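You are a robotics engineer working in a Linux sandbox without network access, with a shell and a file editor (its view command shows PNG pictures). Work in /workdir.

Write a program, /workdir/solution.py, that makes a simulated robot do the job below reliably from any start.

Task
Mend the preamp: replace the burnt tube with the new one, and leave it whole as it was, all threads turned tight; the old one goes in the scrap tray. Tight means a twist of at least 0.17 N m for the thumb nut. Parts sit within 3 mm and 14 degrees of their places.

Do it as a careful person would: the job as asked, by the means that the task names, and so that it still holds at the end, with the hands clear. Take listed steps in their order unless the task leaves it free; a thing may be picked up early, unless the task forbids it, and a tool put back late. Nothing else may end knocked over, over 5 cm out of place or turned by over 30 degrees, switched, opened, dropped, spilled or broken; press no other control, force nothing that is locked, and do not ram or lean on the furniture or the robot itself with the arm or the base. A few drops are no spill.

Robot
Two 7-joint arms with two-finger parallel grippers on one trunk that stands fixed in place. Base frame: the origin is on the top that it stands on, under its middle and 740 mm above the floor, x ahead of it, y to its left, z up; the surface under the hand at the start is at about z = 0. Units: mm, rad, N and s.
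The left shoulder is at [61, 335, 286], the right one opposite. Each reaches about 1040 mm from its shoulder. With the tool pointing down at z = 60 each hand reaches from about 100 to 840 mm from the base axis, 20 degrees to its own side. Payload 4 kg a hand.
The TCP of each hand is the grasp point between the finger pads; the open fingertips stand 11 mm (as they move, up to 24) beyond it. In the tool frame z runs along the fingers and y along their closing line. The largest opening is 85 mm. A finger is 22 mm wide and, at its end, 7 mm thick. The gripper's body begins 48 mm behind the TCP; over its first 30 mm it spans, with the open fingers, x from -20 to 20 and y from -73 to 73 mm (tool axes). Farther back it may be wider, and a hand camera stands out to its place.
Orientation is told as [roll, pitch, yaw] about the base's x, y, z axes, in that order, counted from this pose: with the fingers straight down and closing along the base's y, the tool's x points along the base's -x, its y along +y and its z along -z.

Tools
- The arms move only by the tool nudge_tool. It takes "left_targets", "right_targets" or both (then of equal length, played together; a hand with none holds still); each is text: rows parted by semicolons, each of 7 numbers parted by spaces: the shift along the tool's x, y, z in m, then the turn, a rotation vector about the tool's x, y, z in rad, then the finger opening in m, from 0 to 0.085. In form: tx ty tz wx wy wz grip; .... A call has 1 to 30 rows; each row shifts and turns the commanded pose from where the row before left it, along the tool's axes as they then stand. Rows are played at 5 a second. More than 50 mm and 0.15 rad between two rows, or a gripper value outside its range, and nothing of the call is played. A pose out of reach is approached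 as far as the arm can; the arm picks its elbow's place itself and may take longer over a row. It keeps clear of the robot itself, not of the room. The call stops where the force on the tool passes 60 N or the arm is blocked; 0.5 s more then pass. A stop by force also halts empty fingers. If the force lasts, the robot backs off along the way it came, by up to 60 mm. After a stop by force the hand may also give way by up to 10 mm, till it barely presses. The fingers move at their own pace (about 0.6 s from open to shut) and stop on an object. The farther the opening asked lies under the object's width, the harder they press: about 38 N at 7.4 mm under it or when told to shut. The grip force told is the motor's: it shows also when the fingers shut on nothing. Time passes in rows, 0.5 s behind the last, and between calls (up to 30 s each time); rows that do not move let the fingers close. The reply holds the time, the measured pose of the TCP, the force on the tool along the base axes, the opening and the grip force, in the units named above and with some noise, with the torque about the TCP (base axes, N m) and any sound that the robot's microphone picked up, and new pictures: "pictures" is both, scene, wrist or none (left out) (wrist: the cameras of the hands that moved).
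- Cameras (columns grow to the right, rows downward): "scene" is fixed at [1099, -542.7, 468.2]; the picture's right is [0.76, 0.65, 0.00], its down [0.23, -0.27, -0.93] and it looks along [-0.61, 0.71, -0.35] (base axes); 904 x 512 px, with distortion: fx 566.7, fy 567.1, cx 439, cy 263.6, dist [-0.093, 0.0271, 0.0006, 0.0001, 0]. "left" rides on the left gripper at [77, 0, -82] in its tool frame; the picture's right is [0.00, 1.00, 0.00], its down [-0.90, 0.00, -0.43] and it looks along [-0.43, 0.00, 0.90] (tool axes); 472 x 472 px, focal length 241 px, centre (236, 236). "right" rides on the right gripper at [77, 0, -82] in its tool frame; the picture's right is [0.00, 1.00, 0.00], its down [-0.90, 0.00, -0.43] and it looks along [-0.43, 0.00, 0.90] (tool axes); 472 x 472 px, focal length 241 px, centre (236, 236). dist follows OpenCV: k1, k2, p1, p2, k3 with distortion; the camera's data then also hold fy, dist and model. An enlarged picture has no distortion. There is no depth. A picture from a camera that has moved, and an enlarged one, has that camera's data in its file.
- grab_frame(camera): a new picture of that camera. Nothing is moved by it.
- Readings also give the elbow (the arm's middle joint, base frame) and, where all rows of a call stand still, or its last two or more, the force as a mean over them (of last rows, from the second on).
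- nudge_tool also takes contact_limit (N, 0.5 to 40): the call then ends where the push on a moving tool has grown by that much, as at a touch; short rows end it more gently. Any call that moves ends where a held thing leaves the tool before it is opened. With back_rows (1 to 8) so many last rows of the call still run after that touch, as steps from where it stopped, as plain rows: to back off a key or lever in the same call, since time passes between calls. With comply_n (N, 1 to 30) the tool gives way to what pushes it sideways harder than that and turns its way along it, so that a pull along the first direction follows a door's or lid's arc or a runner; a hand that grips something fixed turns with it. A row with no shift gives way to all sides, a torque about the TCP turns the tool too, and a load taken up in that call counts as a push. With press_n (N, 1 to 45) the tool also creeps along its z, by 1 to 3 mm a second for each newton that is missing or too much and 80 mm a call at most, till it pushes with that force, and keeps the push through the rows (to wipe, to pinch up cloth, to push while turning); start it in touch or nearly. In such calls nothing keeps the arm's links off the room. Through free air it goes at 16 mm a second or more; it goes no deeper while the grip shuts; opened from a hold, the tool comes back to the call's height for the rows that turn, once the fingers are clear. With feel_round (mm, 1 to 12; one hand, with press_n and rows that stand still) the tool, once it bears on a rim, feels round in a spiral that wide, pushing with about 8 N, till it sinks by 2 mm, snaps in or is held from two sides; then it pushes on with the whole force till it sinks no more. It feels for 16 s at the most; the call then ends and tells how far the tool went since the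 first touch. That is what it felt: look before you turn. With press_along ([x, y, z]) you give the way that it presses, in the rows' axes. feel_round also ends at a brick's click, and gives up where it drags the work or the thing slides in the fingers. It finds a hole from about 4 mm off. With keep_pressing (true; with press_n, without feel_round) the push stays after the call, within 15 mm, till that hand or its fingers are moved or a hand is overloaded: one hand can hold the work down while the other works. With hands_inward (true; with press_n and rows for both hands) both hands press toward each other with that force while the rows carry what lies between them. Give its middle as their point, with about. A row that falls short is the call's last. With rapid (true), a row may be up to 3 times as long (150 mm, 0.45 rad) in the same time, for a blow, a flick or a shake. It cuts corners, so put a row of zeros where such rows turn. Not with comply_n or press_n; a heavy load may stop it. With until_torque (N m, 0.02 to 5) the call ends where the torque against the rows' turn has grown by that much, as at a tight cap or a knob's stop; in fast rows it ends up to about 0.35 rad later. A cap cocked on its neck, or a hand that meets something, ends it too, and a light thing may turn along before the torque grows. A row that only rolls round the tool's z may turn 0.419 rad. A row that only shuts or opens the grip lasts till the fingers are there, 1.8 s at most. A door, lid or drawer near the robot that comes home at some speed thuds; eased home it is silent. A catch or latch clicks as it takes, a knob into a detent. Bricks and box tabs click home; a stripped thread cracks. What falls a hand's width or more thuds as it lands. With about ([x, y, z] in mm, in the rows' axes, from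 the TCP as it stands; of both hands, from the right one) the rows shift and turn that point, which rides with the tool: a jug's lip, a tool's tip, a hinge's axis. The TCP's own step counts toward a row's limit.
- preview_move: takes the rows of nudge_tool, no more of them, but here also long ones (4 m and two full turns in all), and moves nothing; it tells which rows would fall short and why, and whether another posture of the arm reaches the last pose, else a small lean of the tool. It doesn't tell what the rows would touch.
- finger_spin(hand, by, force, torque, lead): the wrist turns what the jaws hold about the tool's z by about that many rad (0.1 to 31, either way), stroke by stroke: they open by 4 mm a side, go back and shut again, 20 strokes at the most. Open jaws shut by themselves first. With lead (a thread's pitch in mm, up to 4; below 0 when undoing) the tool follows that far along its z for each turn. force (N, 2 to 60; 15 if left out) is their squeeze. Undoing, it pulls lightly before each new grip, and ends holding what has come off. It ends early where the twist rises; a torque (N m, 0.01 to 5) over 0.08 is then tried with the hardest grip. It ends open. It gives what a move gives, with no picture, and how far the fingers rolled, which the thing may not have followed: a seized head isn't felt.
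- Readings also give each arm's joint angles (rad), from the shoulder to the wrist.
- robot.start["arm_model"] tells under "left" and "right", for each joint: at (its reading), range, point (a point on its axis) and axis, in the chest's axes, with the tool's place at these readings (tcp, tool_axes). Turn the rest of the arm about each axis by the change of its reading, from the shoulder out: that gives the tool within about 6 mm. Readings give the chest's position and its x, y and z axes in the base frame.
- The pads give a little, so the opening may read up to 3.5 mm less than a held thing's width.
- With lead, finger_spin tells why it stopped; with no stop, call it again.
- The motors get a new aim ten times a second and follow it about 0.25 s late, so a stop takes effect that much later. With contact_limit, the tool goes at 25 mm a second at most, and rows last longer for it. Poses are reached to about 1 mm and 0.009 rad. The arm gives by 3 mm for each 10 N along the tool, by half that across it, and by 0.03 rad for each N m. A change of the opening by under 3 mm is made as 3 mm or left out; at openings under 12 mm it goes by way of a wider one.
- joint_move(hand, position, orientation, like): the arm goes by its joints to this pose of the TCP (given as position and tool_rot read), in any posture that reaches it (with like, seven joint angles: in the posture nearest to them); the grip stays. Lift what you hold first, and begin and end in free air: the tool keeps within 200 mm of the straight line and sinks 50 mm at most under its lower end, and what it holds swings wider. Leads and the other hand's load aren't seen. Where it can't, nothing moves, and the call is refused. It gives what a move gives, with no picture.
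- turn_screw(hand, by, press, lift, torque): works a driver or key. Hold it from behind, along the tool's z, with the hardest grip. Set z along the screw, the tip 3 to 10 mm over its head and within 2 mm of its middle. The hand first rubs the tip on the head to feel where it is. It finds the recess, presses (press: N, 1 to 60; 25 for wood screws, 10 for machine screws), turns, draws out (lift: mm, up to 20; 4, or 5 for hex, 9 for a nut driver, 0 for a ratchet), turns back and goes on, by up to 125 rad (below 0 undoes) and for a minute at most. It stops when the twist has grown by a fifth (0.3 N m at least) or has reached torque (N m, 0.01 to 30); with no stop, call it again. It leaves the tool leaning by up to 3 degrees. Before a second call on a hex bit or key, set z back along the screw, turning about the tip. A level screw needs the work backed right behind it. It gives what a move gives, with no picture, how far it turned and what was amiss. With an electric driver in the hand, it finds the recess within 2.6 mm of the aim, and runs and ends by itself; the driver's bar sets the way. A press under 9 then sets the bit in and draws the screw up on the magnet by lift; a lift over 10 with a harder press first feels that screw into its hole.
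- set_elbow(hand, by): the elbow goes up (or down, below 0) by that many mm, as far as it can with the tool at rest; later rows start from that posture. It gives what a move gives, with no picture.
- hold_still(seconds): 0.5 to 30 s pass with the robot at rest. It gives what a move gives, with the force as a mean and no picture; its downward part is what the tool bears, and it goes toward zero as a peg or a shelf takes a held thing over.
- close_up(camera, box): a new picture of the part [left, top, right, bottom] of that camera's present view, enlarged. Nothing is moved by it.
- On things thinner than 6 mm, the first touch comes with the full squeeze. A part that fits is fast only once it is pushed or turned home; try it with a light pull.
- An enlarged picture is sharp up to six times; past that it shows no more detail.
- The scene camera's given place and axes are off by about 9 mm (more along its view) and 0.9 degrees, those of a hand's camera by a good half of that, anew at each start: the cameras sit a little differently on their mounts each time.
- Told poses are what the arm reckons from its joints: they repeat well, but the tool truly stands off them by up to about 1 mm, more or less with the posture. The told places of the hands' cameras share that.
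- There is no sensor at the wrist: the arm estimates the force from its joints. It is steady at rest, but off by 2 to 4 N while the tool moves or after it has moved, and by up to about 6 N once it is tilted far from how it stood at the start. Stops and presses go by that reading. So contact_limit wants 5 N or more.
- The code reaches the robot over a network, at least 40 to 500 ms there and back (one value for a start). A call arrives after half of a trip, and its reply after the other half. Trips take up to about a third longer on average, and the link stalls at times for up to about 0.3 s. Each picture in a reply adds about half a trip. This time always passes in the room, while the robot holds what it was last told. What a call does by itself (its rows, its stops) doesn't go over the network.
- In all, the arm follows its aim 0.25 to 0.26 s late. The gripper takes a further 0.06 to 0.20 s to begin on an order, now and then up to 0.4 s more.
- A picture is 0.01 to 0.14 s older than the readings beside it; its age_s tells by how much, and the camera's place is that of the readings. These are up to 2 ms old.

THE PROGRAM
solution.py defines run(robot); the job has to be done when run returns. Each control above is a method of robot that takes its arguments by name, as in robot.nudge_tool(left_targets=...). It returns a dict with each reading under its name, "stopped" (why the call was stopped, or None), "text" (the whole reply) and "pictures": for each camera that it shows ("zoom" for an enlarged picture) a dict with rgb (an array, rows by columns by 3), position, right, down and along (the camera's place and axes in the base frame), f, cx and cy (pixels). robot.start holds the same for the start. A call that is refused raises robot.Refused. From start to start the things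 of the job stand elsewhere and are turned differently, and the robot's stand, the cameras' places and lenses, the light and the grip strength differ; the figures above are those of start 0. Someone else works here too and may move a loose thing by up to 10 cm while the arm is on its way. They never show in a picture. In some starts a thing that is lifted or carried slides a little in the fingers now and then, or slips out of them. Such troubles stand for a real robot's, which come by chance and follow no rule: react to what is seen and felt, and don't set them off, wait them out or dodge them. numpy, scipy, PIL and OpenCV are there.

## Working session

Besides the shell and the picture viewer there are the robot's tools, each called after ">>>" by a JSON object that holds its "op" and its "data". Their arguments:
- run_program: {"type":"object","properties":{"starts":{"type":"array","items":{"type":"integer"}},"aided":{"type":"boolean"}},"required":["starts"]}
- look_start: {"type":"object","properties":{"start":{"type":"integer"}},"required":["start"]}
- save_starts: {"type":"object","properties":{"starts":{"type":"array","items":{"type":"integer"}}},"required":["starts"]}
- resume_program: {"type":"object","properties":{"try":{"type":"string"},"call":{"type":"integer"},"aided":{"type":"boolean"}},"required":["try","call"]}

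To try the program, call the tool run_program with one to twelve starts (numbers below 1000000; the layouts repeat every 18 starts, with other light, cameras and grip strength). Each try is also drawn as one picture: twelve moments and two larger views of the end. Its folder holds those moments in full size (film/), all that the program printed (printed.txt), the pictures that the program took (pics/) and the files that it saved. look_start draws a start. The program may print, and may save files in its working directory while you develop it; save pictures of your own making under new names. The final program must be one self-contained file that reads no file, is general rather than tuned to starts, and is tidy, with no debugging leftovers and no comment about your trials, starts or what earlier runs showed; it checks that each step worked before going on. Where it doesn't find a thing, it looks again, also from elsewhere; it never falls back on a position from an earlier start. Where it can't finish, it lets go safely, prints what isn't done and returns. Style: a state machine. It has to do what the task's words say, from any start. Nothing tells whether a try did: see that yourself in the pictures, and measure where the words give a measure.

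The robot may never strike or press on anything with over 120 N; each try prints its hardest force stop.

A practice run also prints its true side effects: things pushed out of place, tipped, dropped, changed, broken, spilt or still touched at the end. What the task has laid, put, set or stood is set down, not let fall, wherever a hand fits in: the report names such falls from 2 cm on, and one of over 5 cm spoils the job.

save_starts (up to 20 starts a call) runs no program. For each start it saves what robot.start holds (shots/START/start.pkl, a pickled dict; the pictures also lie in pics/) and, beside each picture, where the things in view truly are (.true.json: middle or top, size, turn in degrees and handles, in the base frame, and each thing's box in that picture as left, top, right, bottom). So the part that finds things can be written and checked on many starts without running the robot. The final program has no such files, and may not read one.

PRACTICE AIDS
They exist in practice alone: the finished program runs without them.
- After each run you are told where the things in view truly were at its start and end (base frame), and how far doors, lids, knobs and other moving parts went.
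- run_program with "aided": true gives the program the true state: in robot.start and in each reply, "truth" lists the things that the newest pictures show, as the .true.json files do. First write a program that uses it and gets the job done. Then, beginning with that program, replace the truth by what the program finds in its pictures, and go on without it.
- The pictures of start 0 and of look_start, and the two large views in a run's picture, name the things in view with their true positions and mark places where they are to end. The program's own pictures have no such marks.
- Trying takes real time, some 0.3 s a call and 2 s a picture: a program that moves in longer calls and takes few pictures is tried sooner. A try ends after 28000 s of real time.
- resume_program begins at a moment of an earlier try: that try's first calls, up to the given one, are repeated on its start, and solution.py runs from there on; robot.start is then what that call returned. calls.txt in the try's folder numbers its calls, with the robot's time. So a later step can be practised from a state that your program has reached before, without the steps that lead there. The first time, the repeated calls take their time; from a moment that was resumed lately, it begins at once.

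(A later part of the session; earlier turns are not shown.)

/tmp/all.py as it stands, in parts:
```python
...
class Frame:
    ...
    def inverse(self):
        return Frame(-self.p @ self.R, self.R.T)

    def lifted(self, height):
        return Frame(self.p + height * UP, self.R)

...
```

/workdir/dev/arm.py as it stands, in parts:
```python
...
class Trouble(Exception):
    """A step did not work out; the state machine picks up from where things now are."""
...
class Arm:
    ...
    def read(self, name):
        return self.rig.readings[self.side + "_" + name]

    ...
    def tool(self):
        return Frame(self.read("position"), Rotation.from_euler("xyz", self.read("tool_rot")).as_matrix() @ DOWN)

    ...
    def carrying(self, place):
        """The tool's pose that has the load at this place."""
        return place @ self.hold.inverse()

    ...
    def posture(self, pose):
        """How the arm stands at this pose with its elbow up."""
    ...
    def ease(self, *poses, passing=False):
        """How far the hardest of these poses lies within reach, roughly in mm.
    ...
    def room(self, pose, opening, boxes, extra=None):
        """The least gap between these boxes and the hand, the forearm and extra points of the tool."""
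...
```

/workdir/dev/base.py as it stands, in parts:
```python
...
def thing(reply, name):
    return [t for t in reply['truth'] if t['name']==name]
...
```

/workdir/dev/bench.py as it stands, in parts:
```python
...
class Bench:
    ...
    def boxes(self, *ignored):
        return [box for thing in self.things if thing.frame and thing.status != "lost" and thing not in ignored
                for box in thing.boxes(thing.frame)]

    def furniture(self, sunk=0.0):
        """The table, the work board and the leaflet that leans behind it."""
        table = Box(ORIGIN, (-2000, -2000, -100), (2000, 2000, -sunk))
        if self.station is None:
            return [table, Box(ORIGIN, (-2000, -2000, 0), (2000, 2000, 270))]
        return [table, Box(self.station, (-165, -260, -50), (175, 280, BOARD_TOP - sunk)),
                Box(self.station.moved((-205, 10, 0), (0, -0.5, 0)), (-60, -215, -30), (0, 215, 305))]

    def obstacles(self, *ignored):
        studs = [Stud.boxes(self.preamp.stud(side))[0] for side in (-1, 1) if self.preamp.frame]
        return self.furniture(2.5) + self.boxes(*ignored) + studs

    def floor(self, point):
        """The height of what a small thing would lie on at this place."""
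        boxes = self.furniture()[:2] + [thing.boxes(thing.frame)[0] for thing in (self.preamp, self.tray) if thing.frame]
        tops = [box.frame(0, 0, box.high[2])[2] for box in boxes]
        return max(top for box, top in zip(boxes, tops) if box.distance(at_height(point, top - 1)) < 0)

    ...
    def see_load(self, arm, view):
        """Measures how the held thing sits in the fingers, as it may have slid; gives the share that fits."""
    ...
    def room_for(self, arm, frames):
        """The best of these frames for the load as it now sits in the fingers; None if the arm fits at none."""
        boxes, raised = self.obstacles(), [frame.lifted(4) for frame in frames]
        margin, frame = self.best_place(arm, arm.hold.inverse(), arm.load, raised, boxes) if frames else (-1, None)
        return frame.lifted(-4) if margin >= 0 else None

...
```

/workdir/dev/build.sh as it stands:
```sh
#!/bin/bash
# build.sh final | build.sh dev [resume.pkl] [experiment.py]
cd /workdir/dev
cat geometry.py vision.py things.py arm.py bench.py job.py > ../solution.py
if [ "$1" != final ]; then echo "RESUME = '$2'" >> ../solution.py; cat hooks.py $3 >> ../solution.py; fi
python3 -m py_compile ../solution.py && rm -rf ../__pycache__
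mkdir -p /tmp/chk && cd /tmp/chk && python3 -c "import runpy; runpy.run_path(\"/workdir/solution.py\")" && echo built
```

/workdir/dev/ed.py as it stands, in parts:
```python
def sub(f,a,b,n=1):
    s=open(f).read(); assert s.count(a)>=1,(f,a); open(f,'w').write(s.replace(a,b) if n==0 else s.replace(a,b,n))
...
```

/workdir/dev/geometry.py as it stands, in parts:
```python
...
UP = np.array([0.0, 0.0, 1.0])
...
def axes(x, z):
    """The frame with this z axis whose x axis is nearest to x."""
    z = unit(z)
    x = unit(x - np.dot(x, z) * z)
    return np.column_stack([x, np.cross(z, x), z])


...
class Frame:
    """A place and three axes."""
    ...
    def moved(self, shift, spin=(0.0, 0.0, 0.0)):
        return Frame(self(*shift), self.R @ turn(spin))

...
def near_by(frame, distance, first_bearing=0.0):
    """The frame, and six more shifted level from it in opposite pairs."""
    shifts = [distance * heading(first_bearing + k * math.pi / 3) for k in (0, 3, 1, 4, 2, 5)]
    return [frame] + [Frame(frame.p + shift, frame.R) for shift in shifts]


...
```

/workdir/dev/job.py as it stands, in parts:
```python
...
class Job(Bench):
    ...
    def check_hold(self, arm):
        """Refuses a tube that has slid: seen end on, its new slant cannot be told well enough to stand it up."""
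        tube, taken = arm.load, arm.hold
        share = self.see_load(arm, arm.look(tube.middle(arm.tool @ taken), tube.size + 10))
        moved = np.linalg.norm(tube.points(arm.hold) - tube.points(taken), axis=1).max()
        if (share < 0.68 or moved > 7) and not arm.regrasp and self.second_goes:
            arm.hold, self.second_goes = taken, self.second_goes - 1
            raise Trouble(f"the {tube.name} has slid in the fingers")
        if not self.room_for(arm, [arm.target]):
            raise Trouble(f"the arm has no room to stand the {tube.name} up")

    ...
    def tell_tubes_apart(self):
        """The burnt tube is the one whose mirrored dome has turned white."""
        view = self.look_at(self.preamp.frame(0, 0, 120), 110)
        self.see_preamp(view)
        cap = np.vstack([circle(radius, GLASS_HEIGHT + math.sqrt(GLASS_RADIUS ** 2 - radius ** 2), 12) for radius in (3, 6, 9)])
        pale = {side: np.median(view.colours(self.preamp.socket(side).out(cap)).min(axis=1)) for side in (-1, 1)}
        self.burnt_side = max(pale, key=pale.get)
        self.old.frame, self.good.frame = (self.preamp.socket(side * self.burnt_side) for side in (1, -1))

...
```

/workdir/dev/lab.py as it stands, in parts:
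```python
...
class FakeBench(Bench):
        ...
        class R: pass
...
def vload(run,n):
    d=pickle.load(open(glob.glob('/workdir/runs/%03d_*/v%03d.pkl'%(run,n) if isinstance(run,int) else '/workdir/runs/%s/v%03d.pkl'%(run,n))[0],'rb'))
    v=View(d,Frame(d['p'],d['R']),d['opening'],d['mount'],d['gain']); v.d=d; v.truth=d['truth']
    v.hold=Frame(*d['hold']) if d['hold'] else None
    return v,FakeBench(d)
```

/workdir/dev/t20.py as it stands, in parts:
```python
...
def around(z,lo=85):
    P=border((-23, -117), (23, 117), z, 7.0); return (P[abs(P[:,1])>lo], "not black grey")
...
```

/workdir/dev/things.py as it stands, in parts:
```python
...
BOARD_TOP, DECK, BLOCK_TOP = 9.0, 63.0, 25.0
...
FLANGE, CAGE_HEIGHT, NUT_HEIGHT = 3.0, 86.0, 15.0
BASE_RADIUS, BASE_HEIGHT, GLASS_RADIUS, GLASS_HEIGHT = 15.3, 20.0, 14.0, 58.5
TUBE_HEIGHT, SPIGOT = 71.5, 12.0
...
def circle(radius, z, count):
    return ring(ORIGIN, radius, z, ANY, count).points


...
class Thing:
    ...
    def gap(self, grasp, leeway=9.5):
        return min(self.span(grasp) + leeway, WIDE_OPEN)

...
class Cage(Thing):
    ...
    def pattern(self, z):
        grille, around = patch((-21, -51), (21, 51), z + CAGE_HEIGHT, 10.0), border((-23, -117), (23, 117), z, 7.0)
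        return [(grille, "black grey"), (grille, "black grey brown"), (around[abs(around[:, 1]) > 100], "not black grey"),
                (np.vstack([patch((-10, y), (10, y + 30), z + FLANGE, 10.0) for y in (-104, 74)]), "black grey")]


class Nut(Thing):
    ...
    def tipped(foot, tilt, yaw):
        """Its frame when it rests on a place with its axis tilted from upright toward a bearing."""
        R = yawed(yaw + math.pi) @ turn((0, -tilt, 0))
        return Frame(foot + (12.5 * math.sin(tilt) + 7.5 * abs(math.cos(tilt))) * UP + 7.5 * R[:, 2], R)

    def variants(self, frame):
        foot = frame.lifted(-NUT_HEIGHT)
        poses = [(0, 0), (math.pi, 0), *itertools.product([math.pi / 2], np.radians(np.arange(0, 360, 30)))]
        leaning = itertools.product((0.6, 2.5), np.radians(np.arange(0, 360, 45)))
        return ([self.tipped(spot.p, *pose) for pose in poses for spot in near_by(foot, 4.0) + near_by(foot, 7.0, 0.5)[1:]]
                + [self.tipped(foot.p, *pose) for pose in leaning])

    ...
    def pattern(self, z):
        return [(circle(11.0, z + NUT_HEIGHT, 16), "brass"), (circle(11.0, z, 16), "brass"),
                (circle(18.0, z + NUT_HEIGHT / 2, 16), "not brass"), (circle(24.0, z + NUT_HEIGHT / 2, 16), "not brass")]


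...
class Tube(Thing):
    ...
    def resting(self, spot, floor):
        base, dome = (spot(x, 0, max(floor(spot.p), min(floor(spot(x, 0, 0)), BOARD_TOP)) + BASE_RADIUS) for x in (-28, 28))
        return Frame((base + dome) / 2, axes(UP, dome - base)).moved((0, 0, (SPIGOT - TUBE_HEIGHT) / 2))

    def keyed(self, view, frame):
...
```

```bash
cd /workdir/dev; cat hooks.py; ls /workdir/runs | tail -15; for r in /workdir/runs/*start172 /workdir/runs/*start175; do echo $r; head -20 $r/log.txt; done
```

```text
# ======== dev hooks
import pickle, os, time, traceback, json
np.set_printoptions(precision=1, suppress=True, linewidth=170)
_log = open('log.txt', 'w')
_trace = open('trace.txt', 'w')
_n = [0, 0]
def _say(*a):
    print(*a, file=_log); _log.flush()
def _draw(view, edges, reach):
    im = view.image.astype(np.uint8)[:, :, ::-1].copy()
    px, n, miss, step, seen, band = edge_offsets(view, edges, reach)
    for q, m, s, ok in zip(px, miss, step, seen):
        if ok: cv2.circle(im, (int(q[0] * 16), int(q[1] * 16)), 18, (0, 255, 0) if s > 8 and abs(m) < 0.5 * band else (255, 0, 255), -1, cv2.LINE_AA, 4)
    return im
_fit = fit
def fit(views, outline, guess, spread, reaches, **k):
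    v, s = _fit(views, outline, guess, spread, reaches, **k)
    import sys
    f = sys._getframe(1); who = f.f_code.co_name
    if who == 'locate':
        if f.f_back.f_code.co_name == 'best_fit': return v, s
        who = f.f_back.f_code.co_name + ':' + f.f_locals['thing'].name.replace(' ', '_')
    _n[1] += 1
    im = _draw(views[-1], outline(v, views[-1]), reaches[-1])
    cv2.putText(im, '%.2f' % s, (4, 465), 0, 0.6, (0, 255, 255), 2)
    cv2.imwrite('f%03d_%s.jpg' % (_n[1], who.replace(':', '-')), im)
    _say('   fit%03d v%03d %s %.2f' % (_n[1], getattr(views[-1], 'n', -1), who, s), np.array2string(v * np.where(np.array(spread) < 0.25, 57.3, 1), precision=2))
    return v, s
_best = Bench.best_fit
def best_fit(self, thing, view, guesses, spread, about=None):
    import sys
    frame, s = _best(self, thing, view, guesses, spread, about)
    who = sys._getframe(1).f_code.co_name + ':' + thing.name.replace(' ', '_'); _n[1] += 1
    im = _draw(view, thing.edges(view, frame).behind(view, self.boxes(thing)), thing.reaches[-1])
    cv2.putText(im, '%.2f' % s, (4, 465), 0, 0.6, (0, 255, 255), 2)
    cv2.imwrite('f%03d_%s.jpg' % (_n[1], who.replace(':', '-')), im)
    a = about or guesses[0]; d = a.into(thing.middle(frame)) - a.into(thing.middle(guesses[0]))
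    _say('   fit%03d v%03d %s %.2f' % (_n[1], getattr(view, 'n', -1), who, s), d, np.degrees(a.R.T @ rotvec(frame.R @ guesses[0].R.T)), 'SLID' if about and np.linalg.norm(d) > 4 else '')
    return frame, s
Bench.best_fit = best_fit
_look = Arm.look
def look(self, *a):
    v = _look(self, *a); _n[0] += 1; v.n = _n[0]
    r = self.rig.readings
    pickle.dump(dict(rgb=v.image.astype(np.uint8), f=v.f, cx=v.centre[0] + .5, cy=v.centre[1] + .5, p=v.tool.p, R=v.tool.R, opening=self.opening, mount=self.mount, gain=self.gain, truth=r.get('truth'),
                     things={t.name: (t.frame.p, t.frame.R, t.status) for t in _job[0].things if t.frame}, hold=(self.hold.p, self.hold.R) if self.load else None), open('v%03d.pkl' % v.n, 'wb'))
    return v
Arm.look = look
_call = Rig.call
_calls = [0]
def call(self, name, **k):
    r = _call(self, name, **k); _calls[0] += 1
    if name not in ('grab_frame', 'close_up'):
        h = 'left' if 'left_targets' in k or k.get('hand') == 'left' else 'right'
        a = self.arms[h == 'left']; off = a.aim.inverse() @ a.tool
        print('c%d t%.1f' % (_calls[0], r['time_s']), name, h, len(k.get(h + '_targets', '').split(';')), {n: v for n, v in k.items() if 'targets' not in n}, 'p', a.tool.p, 'yaw %.2f tilt %.2f' % (a.tool.yaw, math.acos(min(1, -a.tool.R[2, 2]))), 'off', a.tool.p - a.aim.p, '%.3f' % np.linalg.norm(rotvec(off.R)), 'F', np.array(a.read('force')), 'Mz %.2f' % a.read('moment')[2], 'o', a.opening, 'g', a.read('grip_force'), 'j', np.array2string(np.array(a.read('joint angles')), precision=2), '|', r['text'].split('time_s')[0][:300].replace('\n', ' '), file=_trace); _trace.flush()
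    if r.get('stopped') or r.get('heard'):
        h = 'left' if 'left_targets' in k or k.get('hand') == 'left' else 'right'
        _say('   c%d' % _calls[0], h, np.array(r.get(h + '_position', 0)), np.array(r.get(h + '_force', 0)), r.get(h + '_opening'), 'HEARD %s' % r.get('heard') if r.get('heard') else '', (r.get('stopped') or '').replace('the force on the tool changed by as much as was asked', 'touch')[:110].split(';')[0])
    return r
Rig.call = call
_job = [None]
_next = Job.next_state
def next_state(self):
    _job[0] = self
    s = _next(self)
    _say('c%d t%.0f' % (_calls[0], self.rig.readings['time_s']), s and s[0].__name__, *([getattr(a, 'name', None) or getattr(a, 'side', a) for a in s[1:]] if s else []))
    try:
        rig = self.rig; robot, rig.robot = rig.robot, None
        import copyreg
        state = _freeze(self)
        pickle.dump(state, open('s%04d.pkl' % _calls[0], 'wb'))
    finally:
        rig.robot = robot
    return s
Job.next_state = next_state
def _freeze(job):
    def fz(o):
        if isinstance(o, Frame): return ('F', o.p, o.R)
        if isinstance(o, Thing): return ('T', job.things.index(o))
        if isinstance(o, Arm): return ('A', job.arms.index(o))
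        return ('V', o)
    plain = lambda o, skip: {k: fz(v) for k, v in vars(o).items() if k not in skip}
    return dict(job=plain(job, ('rig', 'arms', 'things', 'nuts')), things=[plain(t, ()) for t in job.things], arms=[plain(a, ('rig',)) for a in job.arms], calls=_calls[0])
def _thaw(job, s):
    def th(t): return Frame(t[1], t[2]) if t[0] == 'F' else job.things[t[1]] if t[0] == 'T' else job.arms[t[1]] if t[0] == 'A' else t[1]
    for o, d in [(job, s['job'])] + list(zip(job.things, s['things'])) + list(zip(job.arms, s['arms'])):
        for k, v in d.items(): setattr(o, k, th(v))
    _calls[0] = s['calls']
_init = Trouble.__init__
def _tinit(self, *a):
    _init(self, *a); _say('   !! c%d' % _calls[0], *a)
Trouble.__init__ = _tinit
def run(robot):
    global RESUME
    job = Job.__new__(Job)
    for (r_, c_), f_ in globals().get('CASES', {}).items():
        t_ = [float(l.split()[1]) for l in open('/workdir/runs/%s/calls.txt' % r_) if l.split()[0] == str(c_)][0]
        if abs(t_ - robot.start["time_s"]) < 0.45:
            RESUME = '/workdir/runs/%s/s%04d.pkl' % (r_, c_); globals()['experiment'] = f_
    if RESUME:
        s = pickle.load(open(RESUME, 'rb'))
        robot.start['pictures'] = {h: s['arms'][i]['lens'][1] for i, h in enumerate(('right', 'left'))}
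    job.__init__(robot)
    if RESUME: _thaw(job, s)
    _job[0] = job
    try:
        (experiment(job) if 'experiment' in globals() else job.run())
    except Exception:
        _say(traceback.format_exc()); print(traceback.format_exc()[-600:])
    _say('end c%d t%.0f' % (_calls[0], job.rig.readings['time_s']), [(t.name, t.status) for t in job.things[3:]])
083_start166
084_start159
085_start166
086_start167
086_start168
086_start169
086_start170
086_start171
086_start172
086_start173
086_start174
086_start175
086_start176
086_start177
086_start178
/workdir/runs/086_start172
c0 t0 survey
   fit001 v003 calibrate 0.96 [-0.85  5.67  4.61  0.    0.33 -0.02  1.45 -7.03  3.05]
   fit002 v006 calibrate 0.97 [-2.24 -4.52  6.89 -0.34 -0.17  0.05  0.44 -0.62 -0.15]
   fit003 v005 recognise:tube_holder 1.00 [-0.6 -0.6  0. ] [ 0.   0.  -0.2] 
   fit004 v001 recognise:scrap_tray 0.72 [4.3 1.7 0. ] [ 0.  0. -0.] 
c20 t50 fetch_tube new tube
   fit005 v008 recognise:new_tube 0.58 [-2.6  0.5  1. ] [ 3.7 -3.7 -0. ] 
   fit006 v009 pick_up:new_tube 0.54 [ 1.66 -1.87 -2.88 -0.87 -0.86]
   fit007 v009 pick_up:new_tube 0.55 [ 4.06 -0.22  1.46 -0.31 -3.72]
c31 t74 set_down right
   fit008 v010 see_load:new_tube 0.81 [ 2. -0. -2.] [ 0.  -3.1  0.2] 
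   !! c33 the arm has no room to stand the new tube up
c33 t80 put_away right
c39 t99 fetch_tube new tube
   fit009 v012 recognise:new_tube 0.76 [-2.  -3.3  6.1] [ 4.1 -2.9  0. ] 
   fit010 v013 pick_up:new_tube 0.84 [ 0.61  0.08 -0.23 -0.47 -0.77]
   fit011 v013 pick_up:new_tube 0.77 [ 0.29 -0.01  0.52  0.11  0.57]
c51 t121 set_down right
   fit012 v014 see_load:new_tube 0.91 [0.2 0.2 0. ] [-0.1 -0.1 -0.4] 
c58 t138 unscrew_nut right thumb nut
/workdir/runs/086_start175
c0 t0 survey
   fit001 v003 calibrate 0.98 [-2.77 -1.1   8.73  0.46 -0.01 -0.01 -4.97  0.59  0.35]
   fit002 v006 calibrate 0.92 [  2.09  -0.42 -11.64   0.03  -0.3   -0.    -0.52  -0.76   0.1 ]
   fit003 v005 recognise:tube_holder 0.91 [ 1.  -2.8  0. ] [0.  0.  0.2] 
   fit004 v002 recognise:scrap_tray 0.65 [-4.   0.6  0. ] [0.  0.  0.5] 
c21 t51 fetch_tube new tube
   fit005 v008 recognise:new_tube 0.72 [-0.4  1.9 -0.9] [-5.5 -1.1  0. ] 
   fit006 v009 pick_up:new_tube 0.86 [-0.2  -0.35 -1.22  0.2  -3.38]
   fit007 v009 pick_up:new_tube 0.76 [ 0.75  0.05  0.82 -0.06  0.66]
c35 t81 set_down right
   fit008 v010 see_load:new_tube 0.76 [-0.  -0.3  0.3] [ 0.2 -3.4 -0.2] 
   !! c38 the arm has no room to stand the new tube up
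c38 t89 put_away right
c44 t107 fetch_tube new tube
   fit009 v012 recognise:new_tube 0.82 [-3.7 -2.   0.6] [ 1.9 -3.1  0. ] 
   fit010 v013 pick_up:new_tube 0.86 [ 0.29  0.39 -0.76 -0.19 -0.51]
   fit011 v013 pick_up:new_tube 0.81 [ 1.08 -0.08  0.02 -0.23 -0.2 ]
c56 t136 set_down left
   fit012 v014 see_load:new_tube 0.85 [ 0.2 -0.   0.6] [ 0.  1. -0.] 
c62 t153 unscrew_nut right thumb nut
```

```bash
cd /workdir/dev; cat lab.py; cat faults.py; cat summ.py; cat tr.sh; cat t28.py
```

```text
import pickle, json, glob, os, time, sys
for _f in ('geometry.py','vision.py','things.py','arm.py','bench.py','job.py'):
    if os.path.exists('/workdir/dev/'+_f): exec(compile(open('/workdir/dev/'+_f).read(),_f,'exec'))
np.set_printoptions(precision=2, suppress=True, linewidth=190)
def tool_of(d,h): return Frame(d[h+'_position'], Rotation.from_euler('xyz',d[h+'_tool_rot']).as_matrix()@DOWN)
def load(path, mount=np.zeros(6), by_camera=False):
    c=pickle.load(open(path if path.startswith('/') else '/workdir/runs/'+path+'.pkl','rb')); d=c['last']; h=c['cam']
    tool=tool_of(d,h)
    if by_camera:
        R=axes(np.array(c['right']),np.array(c['along']))@CAMERA_AXES.T; tool=Frame(np.array(c['position'])-R@CAMERA_AT,R)
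    v=View(c,tool,d[h+'_opening'],mount,np.ones(3)); v.truth=c.get('truth'); v.name=path; return v
def shot(s,h):
    d=pickle.load(open('/workdir/shots/%d/start.pkl'%s,'rb')); return View(d['pictures'][h],tool_of(d,h),d[h+'_opening'],np.zeros(6),np.ones(3))
def shot_truth(s):
    T=json.load(open(glob.glob('/workdir/shots/%d/pics/*scene*.true.json'%s)[0])); return T if isinstance(T,list) else T.get('things',T)
def amp_truth(T):
    c=[t for t in T if t['name']=='tube preamp'][0]; y=math.radians(c['yaw']-90); p=vec(*c['centre'])+28*heading(y); return level(p[0],p[1],0,y)
def draw(view, edges=None, up=2, reach=None, pts=None):
    im=cv2.resize(view.image.astype(np.uint8)[:,:,::-1],None,fx=up,fy=up,interpolation=cv2.INTER_CUBIC).copy()
    P=lambda q:(int((q[0]+.5)*up*16-8),int((q[1]+.5)*up*16-8))
    if edges is not None:
        px,n,miss,step,seen,band=edge_offsets(view,edges,reach or 0.5)
        for q,nn,m,s,ok in zip(px,n,miss,step,seen):
            if not ok: continue
            good=s>8 and abs(m)<0.5*band
            cv2.circle(im,P(q),20,(0,255,0) if good else (255,0,255),-1,cv2.LINE_AA,4)
    if pts is not None:
        for q in view.project(np.atleast_2d(pts)): cv2.drawMarker(im,(P(q)[0]//16,P(q)[1]//16),(255,255,0),cv2.MARKER_CROSS,9)
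    return im
def sheet(ims,cols,out='/tmp/a.png'):
    h=max(i.shape[0] for i in ims); w=max(i.shape[1] for i in ims)
    W=np.zeros((h*((len(ims)+cols-1)//cols),w*cols,3),np.uint8)
    for k,i in enumerate(ims): W[h*(k//cols):h*(k//cols)+i.shape[0], w*(k%cols):w*(k%cols)+i.shape[1]]=i
    cv2.imwrite(out,W)
def wire(im, proj, box, col=(0,255,0), up=1):
    c=np.array([[ (box.low,box.high)[(i>>k)&1][k] for k in range(3)] for i in range(8)]); q=(proj(box.frame.out(c))+.5)*up
    for i in range(8):
        for k in range(3):
            if not (i>>k)&1: cv2.line(im,tuple(q[i].astype(int)),tuple(q[i|1<<k].astype(int)),col,1,cv2.LINE_AA)
class FakeBench(Bench):
    def __init__(self, d):
        class R: pass
        r=R(); r.start=pickle.load(open('/workdir/shots/0/start.pkl','rb')); Bench.__init__(self,r)
        for t in self.things:
            if t.name in d['things']:
                p,Rm,st=d['things'][t.name]; t.frame=Frame(p,Rm); t.status=st
        self.station=self.preamp.frame
def vload(run,n):
    d=pickle.load(open(glob.glob('/workdir/runs/%03d_*/v%03d.pkl'%(run,n) if isinstance(run,int) else '/workdir/runs/%s/v%03d.pkl'%(run,n))[0],'rb'))
    v=View(d,Frame(d['p'],d['R']),d['opening'],d['mount'],d['gain']); v.d=d; v.truth=d['truth']
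    v.hold=Frame(*d['hold']) if d['hold'] else None
    return v,FakeBench(d)

def until(job, *names):
    nxt = Job.next_state
    armed = [False]
    def f(self):
        s = nxt(self)
        if s and s[0].__name__ in names and _fired[0]: 
            _say('reached', s[0].__name__); raise KeyboardInterrupt
        return s
    Job.next_state = f
    try: job.run()
    except KeyboardInterrupt:
        for a in job.arms: job.attempt(job.fly, a, a.home)
_fired = [False]
def slip_when(thing, cond):
    """open the fingers for a moment at the first row where cond(load frame, frame at seize) holds"""
    play = Arm.play
    st = {}
    def f(self, rows, **o):
        if self.load is thing and not _fired[0]:
            pose = self.tool; st.setdefault('first', pose @ self.hold)
            for i, r in enumerate(rows):
                v = [float(x) for x in r.split()]
                pose = pose.moved(1000 * np.array(v[:3]), v[3:6])
                if cond(pose @ self.hold, st['first']):
                    _fired[0] = True
                    z = '0 0 0 0 0 0 %.4f'
                    self.rig.call('nudge_tool', **{self.side + '_targets': '; '.join(rows[:i + 1][:26] + [z % ((thing.width + 12) / 1000)] * 3)})
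                    _say('   FAULT at', (pose @ self.hold).p)
                    play(self, [z % (self.grip / 1000)] * 2)
                    self.aim = self.tool
                    raise Trouble('fault: still held')
        return play(self, rows, **o)
    Arm.play = f
def slipper(name, cond, *ends):
    def go(job):
        slip_when(getattr(job, name) if name[:3] != 'nut' else job.nuts[int(name[3])], cond); until(job, *ends)
    return go
up = lambda h: (lambda f, f0: f.p[2] - f0.p[2] > h)
away = lambda d: (lambda f, f0: np.hypot(*(f.p - f0.p)[:2]) > d)
def turner(name, tilt, slide, *ends):
    """take the tube with another grasp than the program believes, as after a slide"""
    def go(job):
        thing = getattr(job, name); seize = Arm.seize
        def f(self, t, target=None):
            if t is thing and not _fired[0]:
                _fired[0] = True
                believed = self.tool.inverse() @ t.frame
                pivot = self.tool.moved((0, 0, 15))
                pose = (pivot.moved((0, 0, 0), (0, -tilt, 0))).moved((-slide[0], 0, -15 - slide[1]))
                while self.room(pose, self.opening, job.obstacles(t)) < 0: pose = pose.lifted(1)
                self.move(pose, step=8.0)
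                seize(self, t, target); real = self.hold; self.hold = believed
                _say('   FAULT turned', np.degrees(rotvec(real.R @ believed.R.T)), t.middle(real) - t.middle(believed))
                return
            seize(self, t, target)
        Arm.seize = f; until(job, *ends)
    return go
def plain(*ends):
    def go(job):
        _fired[0] = True; until(job, *ends)
    return go
import sys,glob,re
for d in sorted(glob.glob('/workdir/runs/%s_*'%sys.argv[1]), key=lambda d:int(d.split('start')[-1])):
    L=open(d+'/log.txt').read().split('\n'); print('==',d.split('/')[-1]); state=''
    for l in L:
        if re.match(r'c\d',l): state=l
        m=re.match(r'\s+fit\d+ v\S+ (\S+) ([\d.]+)',l)
        low=m and float(m.group(2))<(float(sys.argv[2]) if len(sys.argv)>2 else 0.0)
        odd=re.match(r'\s+c\d',l) and not re.search(r'HEARD (snap|pop)\b.*|touch$|torque asked for',l)
        if '!!' in l or 'SLID' in l or low or odd or 'Error' in l or 'line ' in l: print('  [%s]'%state[:32],l.strip()[:170])
    e=L[-2]; print('  ',e[:16], 'ALL' if e.count('tight')==2 and 'scrapped' in e and 'fitted' in e and e.count('plugged')==2 else e[16:])
#!/bin/bash
awk -v a=$2 -v b=$3 '{n=substr($1,2)+0; if (n>=a && n<=b) print}' /workdir/runs/$1/trace.txt | sed 's/nudge_tool//; s/the force on the tool changed by as much as was asked/touch/' | cut -c1-${4:-200}; echo
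exec(open('lab.py').read())
import multiprocessing as mp, re
exec(os.environ.get('PRE',''))
def check(b,v,t,hold):
    f,s=b.locate(t,[v],v.tool@hold,t.play,t.reaches,v.tool)
    h=v.tool.inverse()@f; d=hold.into(h(0,0,-6))-vec(0,0,-6)
    return s,d,math.degrees(math.acos(min(1,h.R[:,2]@hold.R[:,2]))),h
def real(a):
    run,n,line=a
    v,b=vload(run,n); t=b.new
    slant=math.acos(-v.hold.R[2,2])
    if slant<0.3: return None
    s,d,tilt,h=check(b,v,t,v.hold)
    return run,n,slant,np.sign(v.hold.R[0,2]),(v.tool@v.hold).R[2,2]>0.5,s,d,tilt,line
def fake(a):
    run,(n,p,R,s,cam),s0=a
    v,b=vload(run,n); t=b.new; t.frame=None; true=Frame(p,R)
    g=side_grasp(s0,cam,12.5,40); g.p[2]+=g.p[0]/math.tan(s0)
    sh,d,tilt,h=check(b,v,t,g.inverse())
    return run,n,s,cam,s0,sh,d,tilt,true.into(h(0,0,-6))+vec(0,0,6),math.degrees(math.acos(min(1,h.R[:,2]@true.R[:,2])))
if __name__=='__main__':
    jobs=[]
    for f in sorted(glob.glob('/workdir/runs/0[56]*/log.txt')):
        for l in open(f):
            m=re.search(r'v(\d+) see_load:new_tube(.*)',l)
            if m: jobs.append((f.split('/')[3],int(m[1]),m[2]))
    with mp.Pool(2) as P:
        res=[r for r in P.map(real,jobs) if r]
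        for r in res:
            if r[4] and (r[5]<0.7 or r[7]>3 or np.linalg.norm(r[6])>3): print(r[0],r[1],'slant %.2f cam %d share %.2f'%(r[2],r[3],r[5]),r[6].round(1),'tilt %.1f'%r[7],'|',r[8])
        st=[r for r in res if r[4]]
        print(len(st),'standing;', collections.Counter((round(r[2],1),r[3]) for r in st), np.percentile([r[5] for r in st],[5,25,50]))
        jobs=[(int(run),r,s0) for run in ('069','070','071') for r in pickle.load(open(glob.glob('/workdir/runs/%s_*/set_new.pkl'%run)[0],'rb')) for s0 in (1.05,1.3,SQUARE) if abs(r[3]-s0)<0.8 and r[4]==1]
        res=P.map(fake,jobs); n=0
        for r in res:
            wrong=r[9]>8 or np.hypot(*r[8][:2])>5 or abs(r[8][2])>6
            n+=wrong
            if wrong and r[5]>0.55 and r[7]<8 and np.linalg.norm(r[6])<8: print(r[0],r[1],'slant %.2f nominal %.2f share %.2f'%(r[2],r[4],r[5]),r[6].round(1),'tilt %.1f'%r[7],'err',r[8].round(1),'%.0f'%r[9])
        print(n,'wrong of',len(res))
```

```bash
cd /workdir/dev; cat > t29.py <<'E'
exec(open('lab.py').read())
for run in ('086_start172','086_start175'):
    v,b=vload(run,10); t=b.new
    arm=[a for a in b.arms if a.side=='right'][0]; arm.load=t; arm.hold=v.hold
    tgt=(v.tool@v.hold).lifted(-42); boxes=b.obstacles()
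    for name in ('nominal','measured'):
        pose=arm.carrying(tgt).lifted(5)
        print(run,name,'ease %.1f'%arm.ease(pose,pose.lifted(40)),'room %.1f'%arm.room(pose,t.gap(arm.hold.inverse()),boxes),arm.posture(pose)[:4], 'slant',math.acos(-arm.hold.R[2,2]))
        b.see_load(arm,v)
E
python3 t29.py
```

```text
086_start172 nominal ease 31.7 room 9.1 (np.float64(658.8625515019227), 1.8068534280348394, 2.466581241188292, np.float64(0.9975293792985149)) slant 1.5744661884462576
086_start172 measured ease 24.2 room -10.0 (np.float64(664.6860030835923), 1.8460065240604522, 2.4668472787469597, np.float64(0.9996314358083538)) slant 1.6291448360763139
086_start175 nominal ease 26.8 room 7.7 (np.float64(561.5094970885739), 1.711830019352736, 2.816027838876545, np.float64(0.9796125921920996)) slant 1.5742222855061785
086_start175 measured ease 25.6 room -11.5 (np.float64(568.4412906353705), 1.7632498494557047, 2.822206426892562, np.float64(0.9873630145283463)) slant 1.6342724482919988
```

```bash
cd /workdir/dev; mkdir -p /workdir/bak/dev_1010 && cp geometry.py vision.py things.py arm.py bench.py job.py /workdir/bak/dev_1010/; python3 - <<'E'
from ed import *
sub('job.py','''        if not self.room_for(arm, [arm.target]):
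            raise Trouble(f"the arm has no room to stand''','''        if arm.hold.R[:, 2] @ taken.R[:, 2] > 0.995 and not self.room_for(arm, [arm.target]):
            arm.hold = Frame(arm.hold.p, taken.R)  # So slight a lean rights itself on the holder.
        if not self.room_for(arm, [arm.target]):
            raise Trouble(f"the arm has no room to stand''')
sub('job.py','''        cap = np.vstack([circle(radius, GLASS_HEIGHT + math.sqrt(GLASS_RADIUS ** 2 - radius ** 2), 12) for radius in (3, 6, 9)])
''','''        cap = np.vstack([circle(radius, GLASS_HEIGHT + math.sqrt(GLASS_RADIUS ** 2 - radius ** 2), 12)
                         for radius in (3, 6, 9)])
''')
sub('bench.py','''        boxes = self.furniture()[:2] + [thing.boxes(thing.frame)[0] for thing in (self.preamp, self.tray) if thing.frame]
''','''        boxes = self.furniture()[:2]
        boxes += [thing.boxes(thing.frame)[0] for thing in (self.preamp, self.tray) if thing.frame]
''')
sub('things.py','''        return [(grille, "black grey"), (grille, "black grey brown"), (around[abs(around[:, 1]) > 100], "not black grey"),
''','''        return [(grille, "black grey"), (grille, "black grey brown"),
                (around[abs(around[:, 1]) > 100], "not black grey"),
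''')
sub('things.py','''        return ([self.tipped(spot.p, *pose) for pose in poses for spot in near_by(foot, 4.0) + near_by(foot, 7.0, 0.5)[1:]]
''','''        spots = near_by(foot, 4.0) + near_by(foot, 7.0, 0.5)[1:]
        return ([self.tipped(spot.p, *pose) for pose in poses for spot in spots]
''')
sub('things.py','''        return [(circle(11.0, z + NUT_HEIGHT, 16), "brass"), (circle(11.0, z, 16), "brass"),
                (circle(18.0, z + NUT_HEIGHT / 2, 16), "not brass"), (circle(24.0, z + NUT_HEIGHT / 2, 16), "not brass")]
''','''        return ([(circle(11.0, z + rise, 16), "brass") for rise in (NUT_HEIGHT, 0)]
                + [(circle(radius, z + NUT_HEIGHT / 2, 16), "not brass") for radius in (18.0, 24.0)])
''')
sub('things.py','''        base, dome = (spot(x, 0, max(floor(spot.p), min(floor(spot(x, 0, 0)), BOARD_TOP)) + BASE_RADIUS) for x in (-28, 28))
        return Frame((base + dome) / 2, axes(UP, dome - base)).moved((0, 0, (SPIGOT - TUBE_HEIGHT) / 2))
''','''        foot, top = (spot(x, 0, max(floor(spot.p), min(floor(spot(x, 0, 0)), BOARD_TOP)) + BASE_RADIUS)
                     for x in (-28, 28))
        return Frame((foot + top) / 2, axes(UP, top - foot)).moved((0, 0, (SPIGOT - TUBE_HEIGHT) / 2))
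''')
E
awk 'length>120 {print FILENAME": "FNR}' geometry.py vision.py things.py arm.py bench.py job.py
./build.sh final; cd /workdir; python3 - <<'E'
import ast,re,collections
src=open('solution.py').read(); t=ast.parse(src)
names=set()
for n in ast.walk(t):
    if isinstance(n,(ast.FunctionDef,ast.ClassDef)): names.add(n.name)
    if isinstance(n,ast.Name) and isinstance(n.ctx,ast.Store): names.add(n.id)
    if isinstance(n,ast.Attribute) and isinstance(n.ctx,ast.Store): names.add(n.attr)
    if isinstance(n,ast.arg): names.add(n.arg)
c=collections.Counter(re.findall(r'[A-Za-z_]\w*',src))
print([n for n in names if c[n]<2])
# unused locals / args
for f in ast.walk(t):
    if isinstance(f,ast.FunctionDef):
        st={n.id for n in ast.walk(f) if isinstance(n,ast.Name) and isinstance(n.ctx,ast.Store)}|{a.arg for a in f.args.args}
        ld={n.id for n in ast.walk(f) if isinstance(n,ast.Name) and isinstance(n.ctx,ast.Load)}
        u=st-ld-{'_','self'}
        if u: print(f.name,u)
E
python3 -m pyflakes solution.py 2>&1 | head; grep -n '#' solution.py
```

```text
built
['__call__', '__matmul__']
search {'score'}
span {'grasp'}
edges {'view'}
pattern {'z'}
resting {'floor'}
edges {'view'}
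python3.13: No module named pyflakes
160:# ---------------------------------------------------------------- pictures and edge fitting
167:# Middle and spread of each paint in log brightness, warmth and redness.
436:# ---------------------------------------------------------------- the things of the job
655:    # Circles round the axis: radius, height, contrast toward the dome, and the steepness of sight that shows them.
780:# ---------------------------------------------------------------- the arms
841:    # Reach
895:    # Rows
951:    # Moves
1013:    # Pictures
1030:# ---------------------------------------------------------------- looking, planning and carrying
1046:    # Obstacles
1071:    # Moving about
1128:    # Looking
1274:    # Carrying
1330:# ---------------------------------------------------------------- the job
1418:    # Getting to know the bench
1493:    # Getting rid of a load
1516:    # Things that lie about
1598:            self.lower(arm, places, 42, 20.0, 1.5, 20.0)  # The firm touch levels a tube that hangs askew.
1611:            arm.hold = Frame(arm.hold.p, taken.R)  # So slight a lean rights itself on the holder.
1642:    # Thumb nuts
1803:    # The cage
1863:        arm.regrasp = grasp.R[2, 2] > -0.99  # From a leaning hand the cage hides the preamp.
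1901:    # The tubes
```

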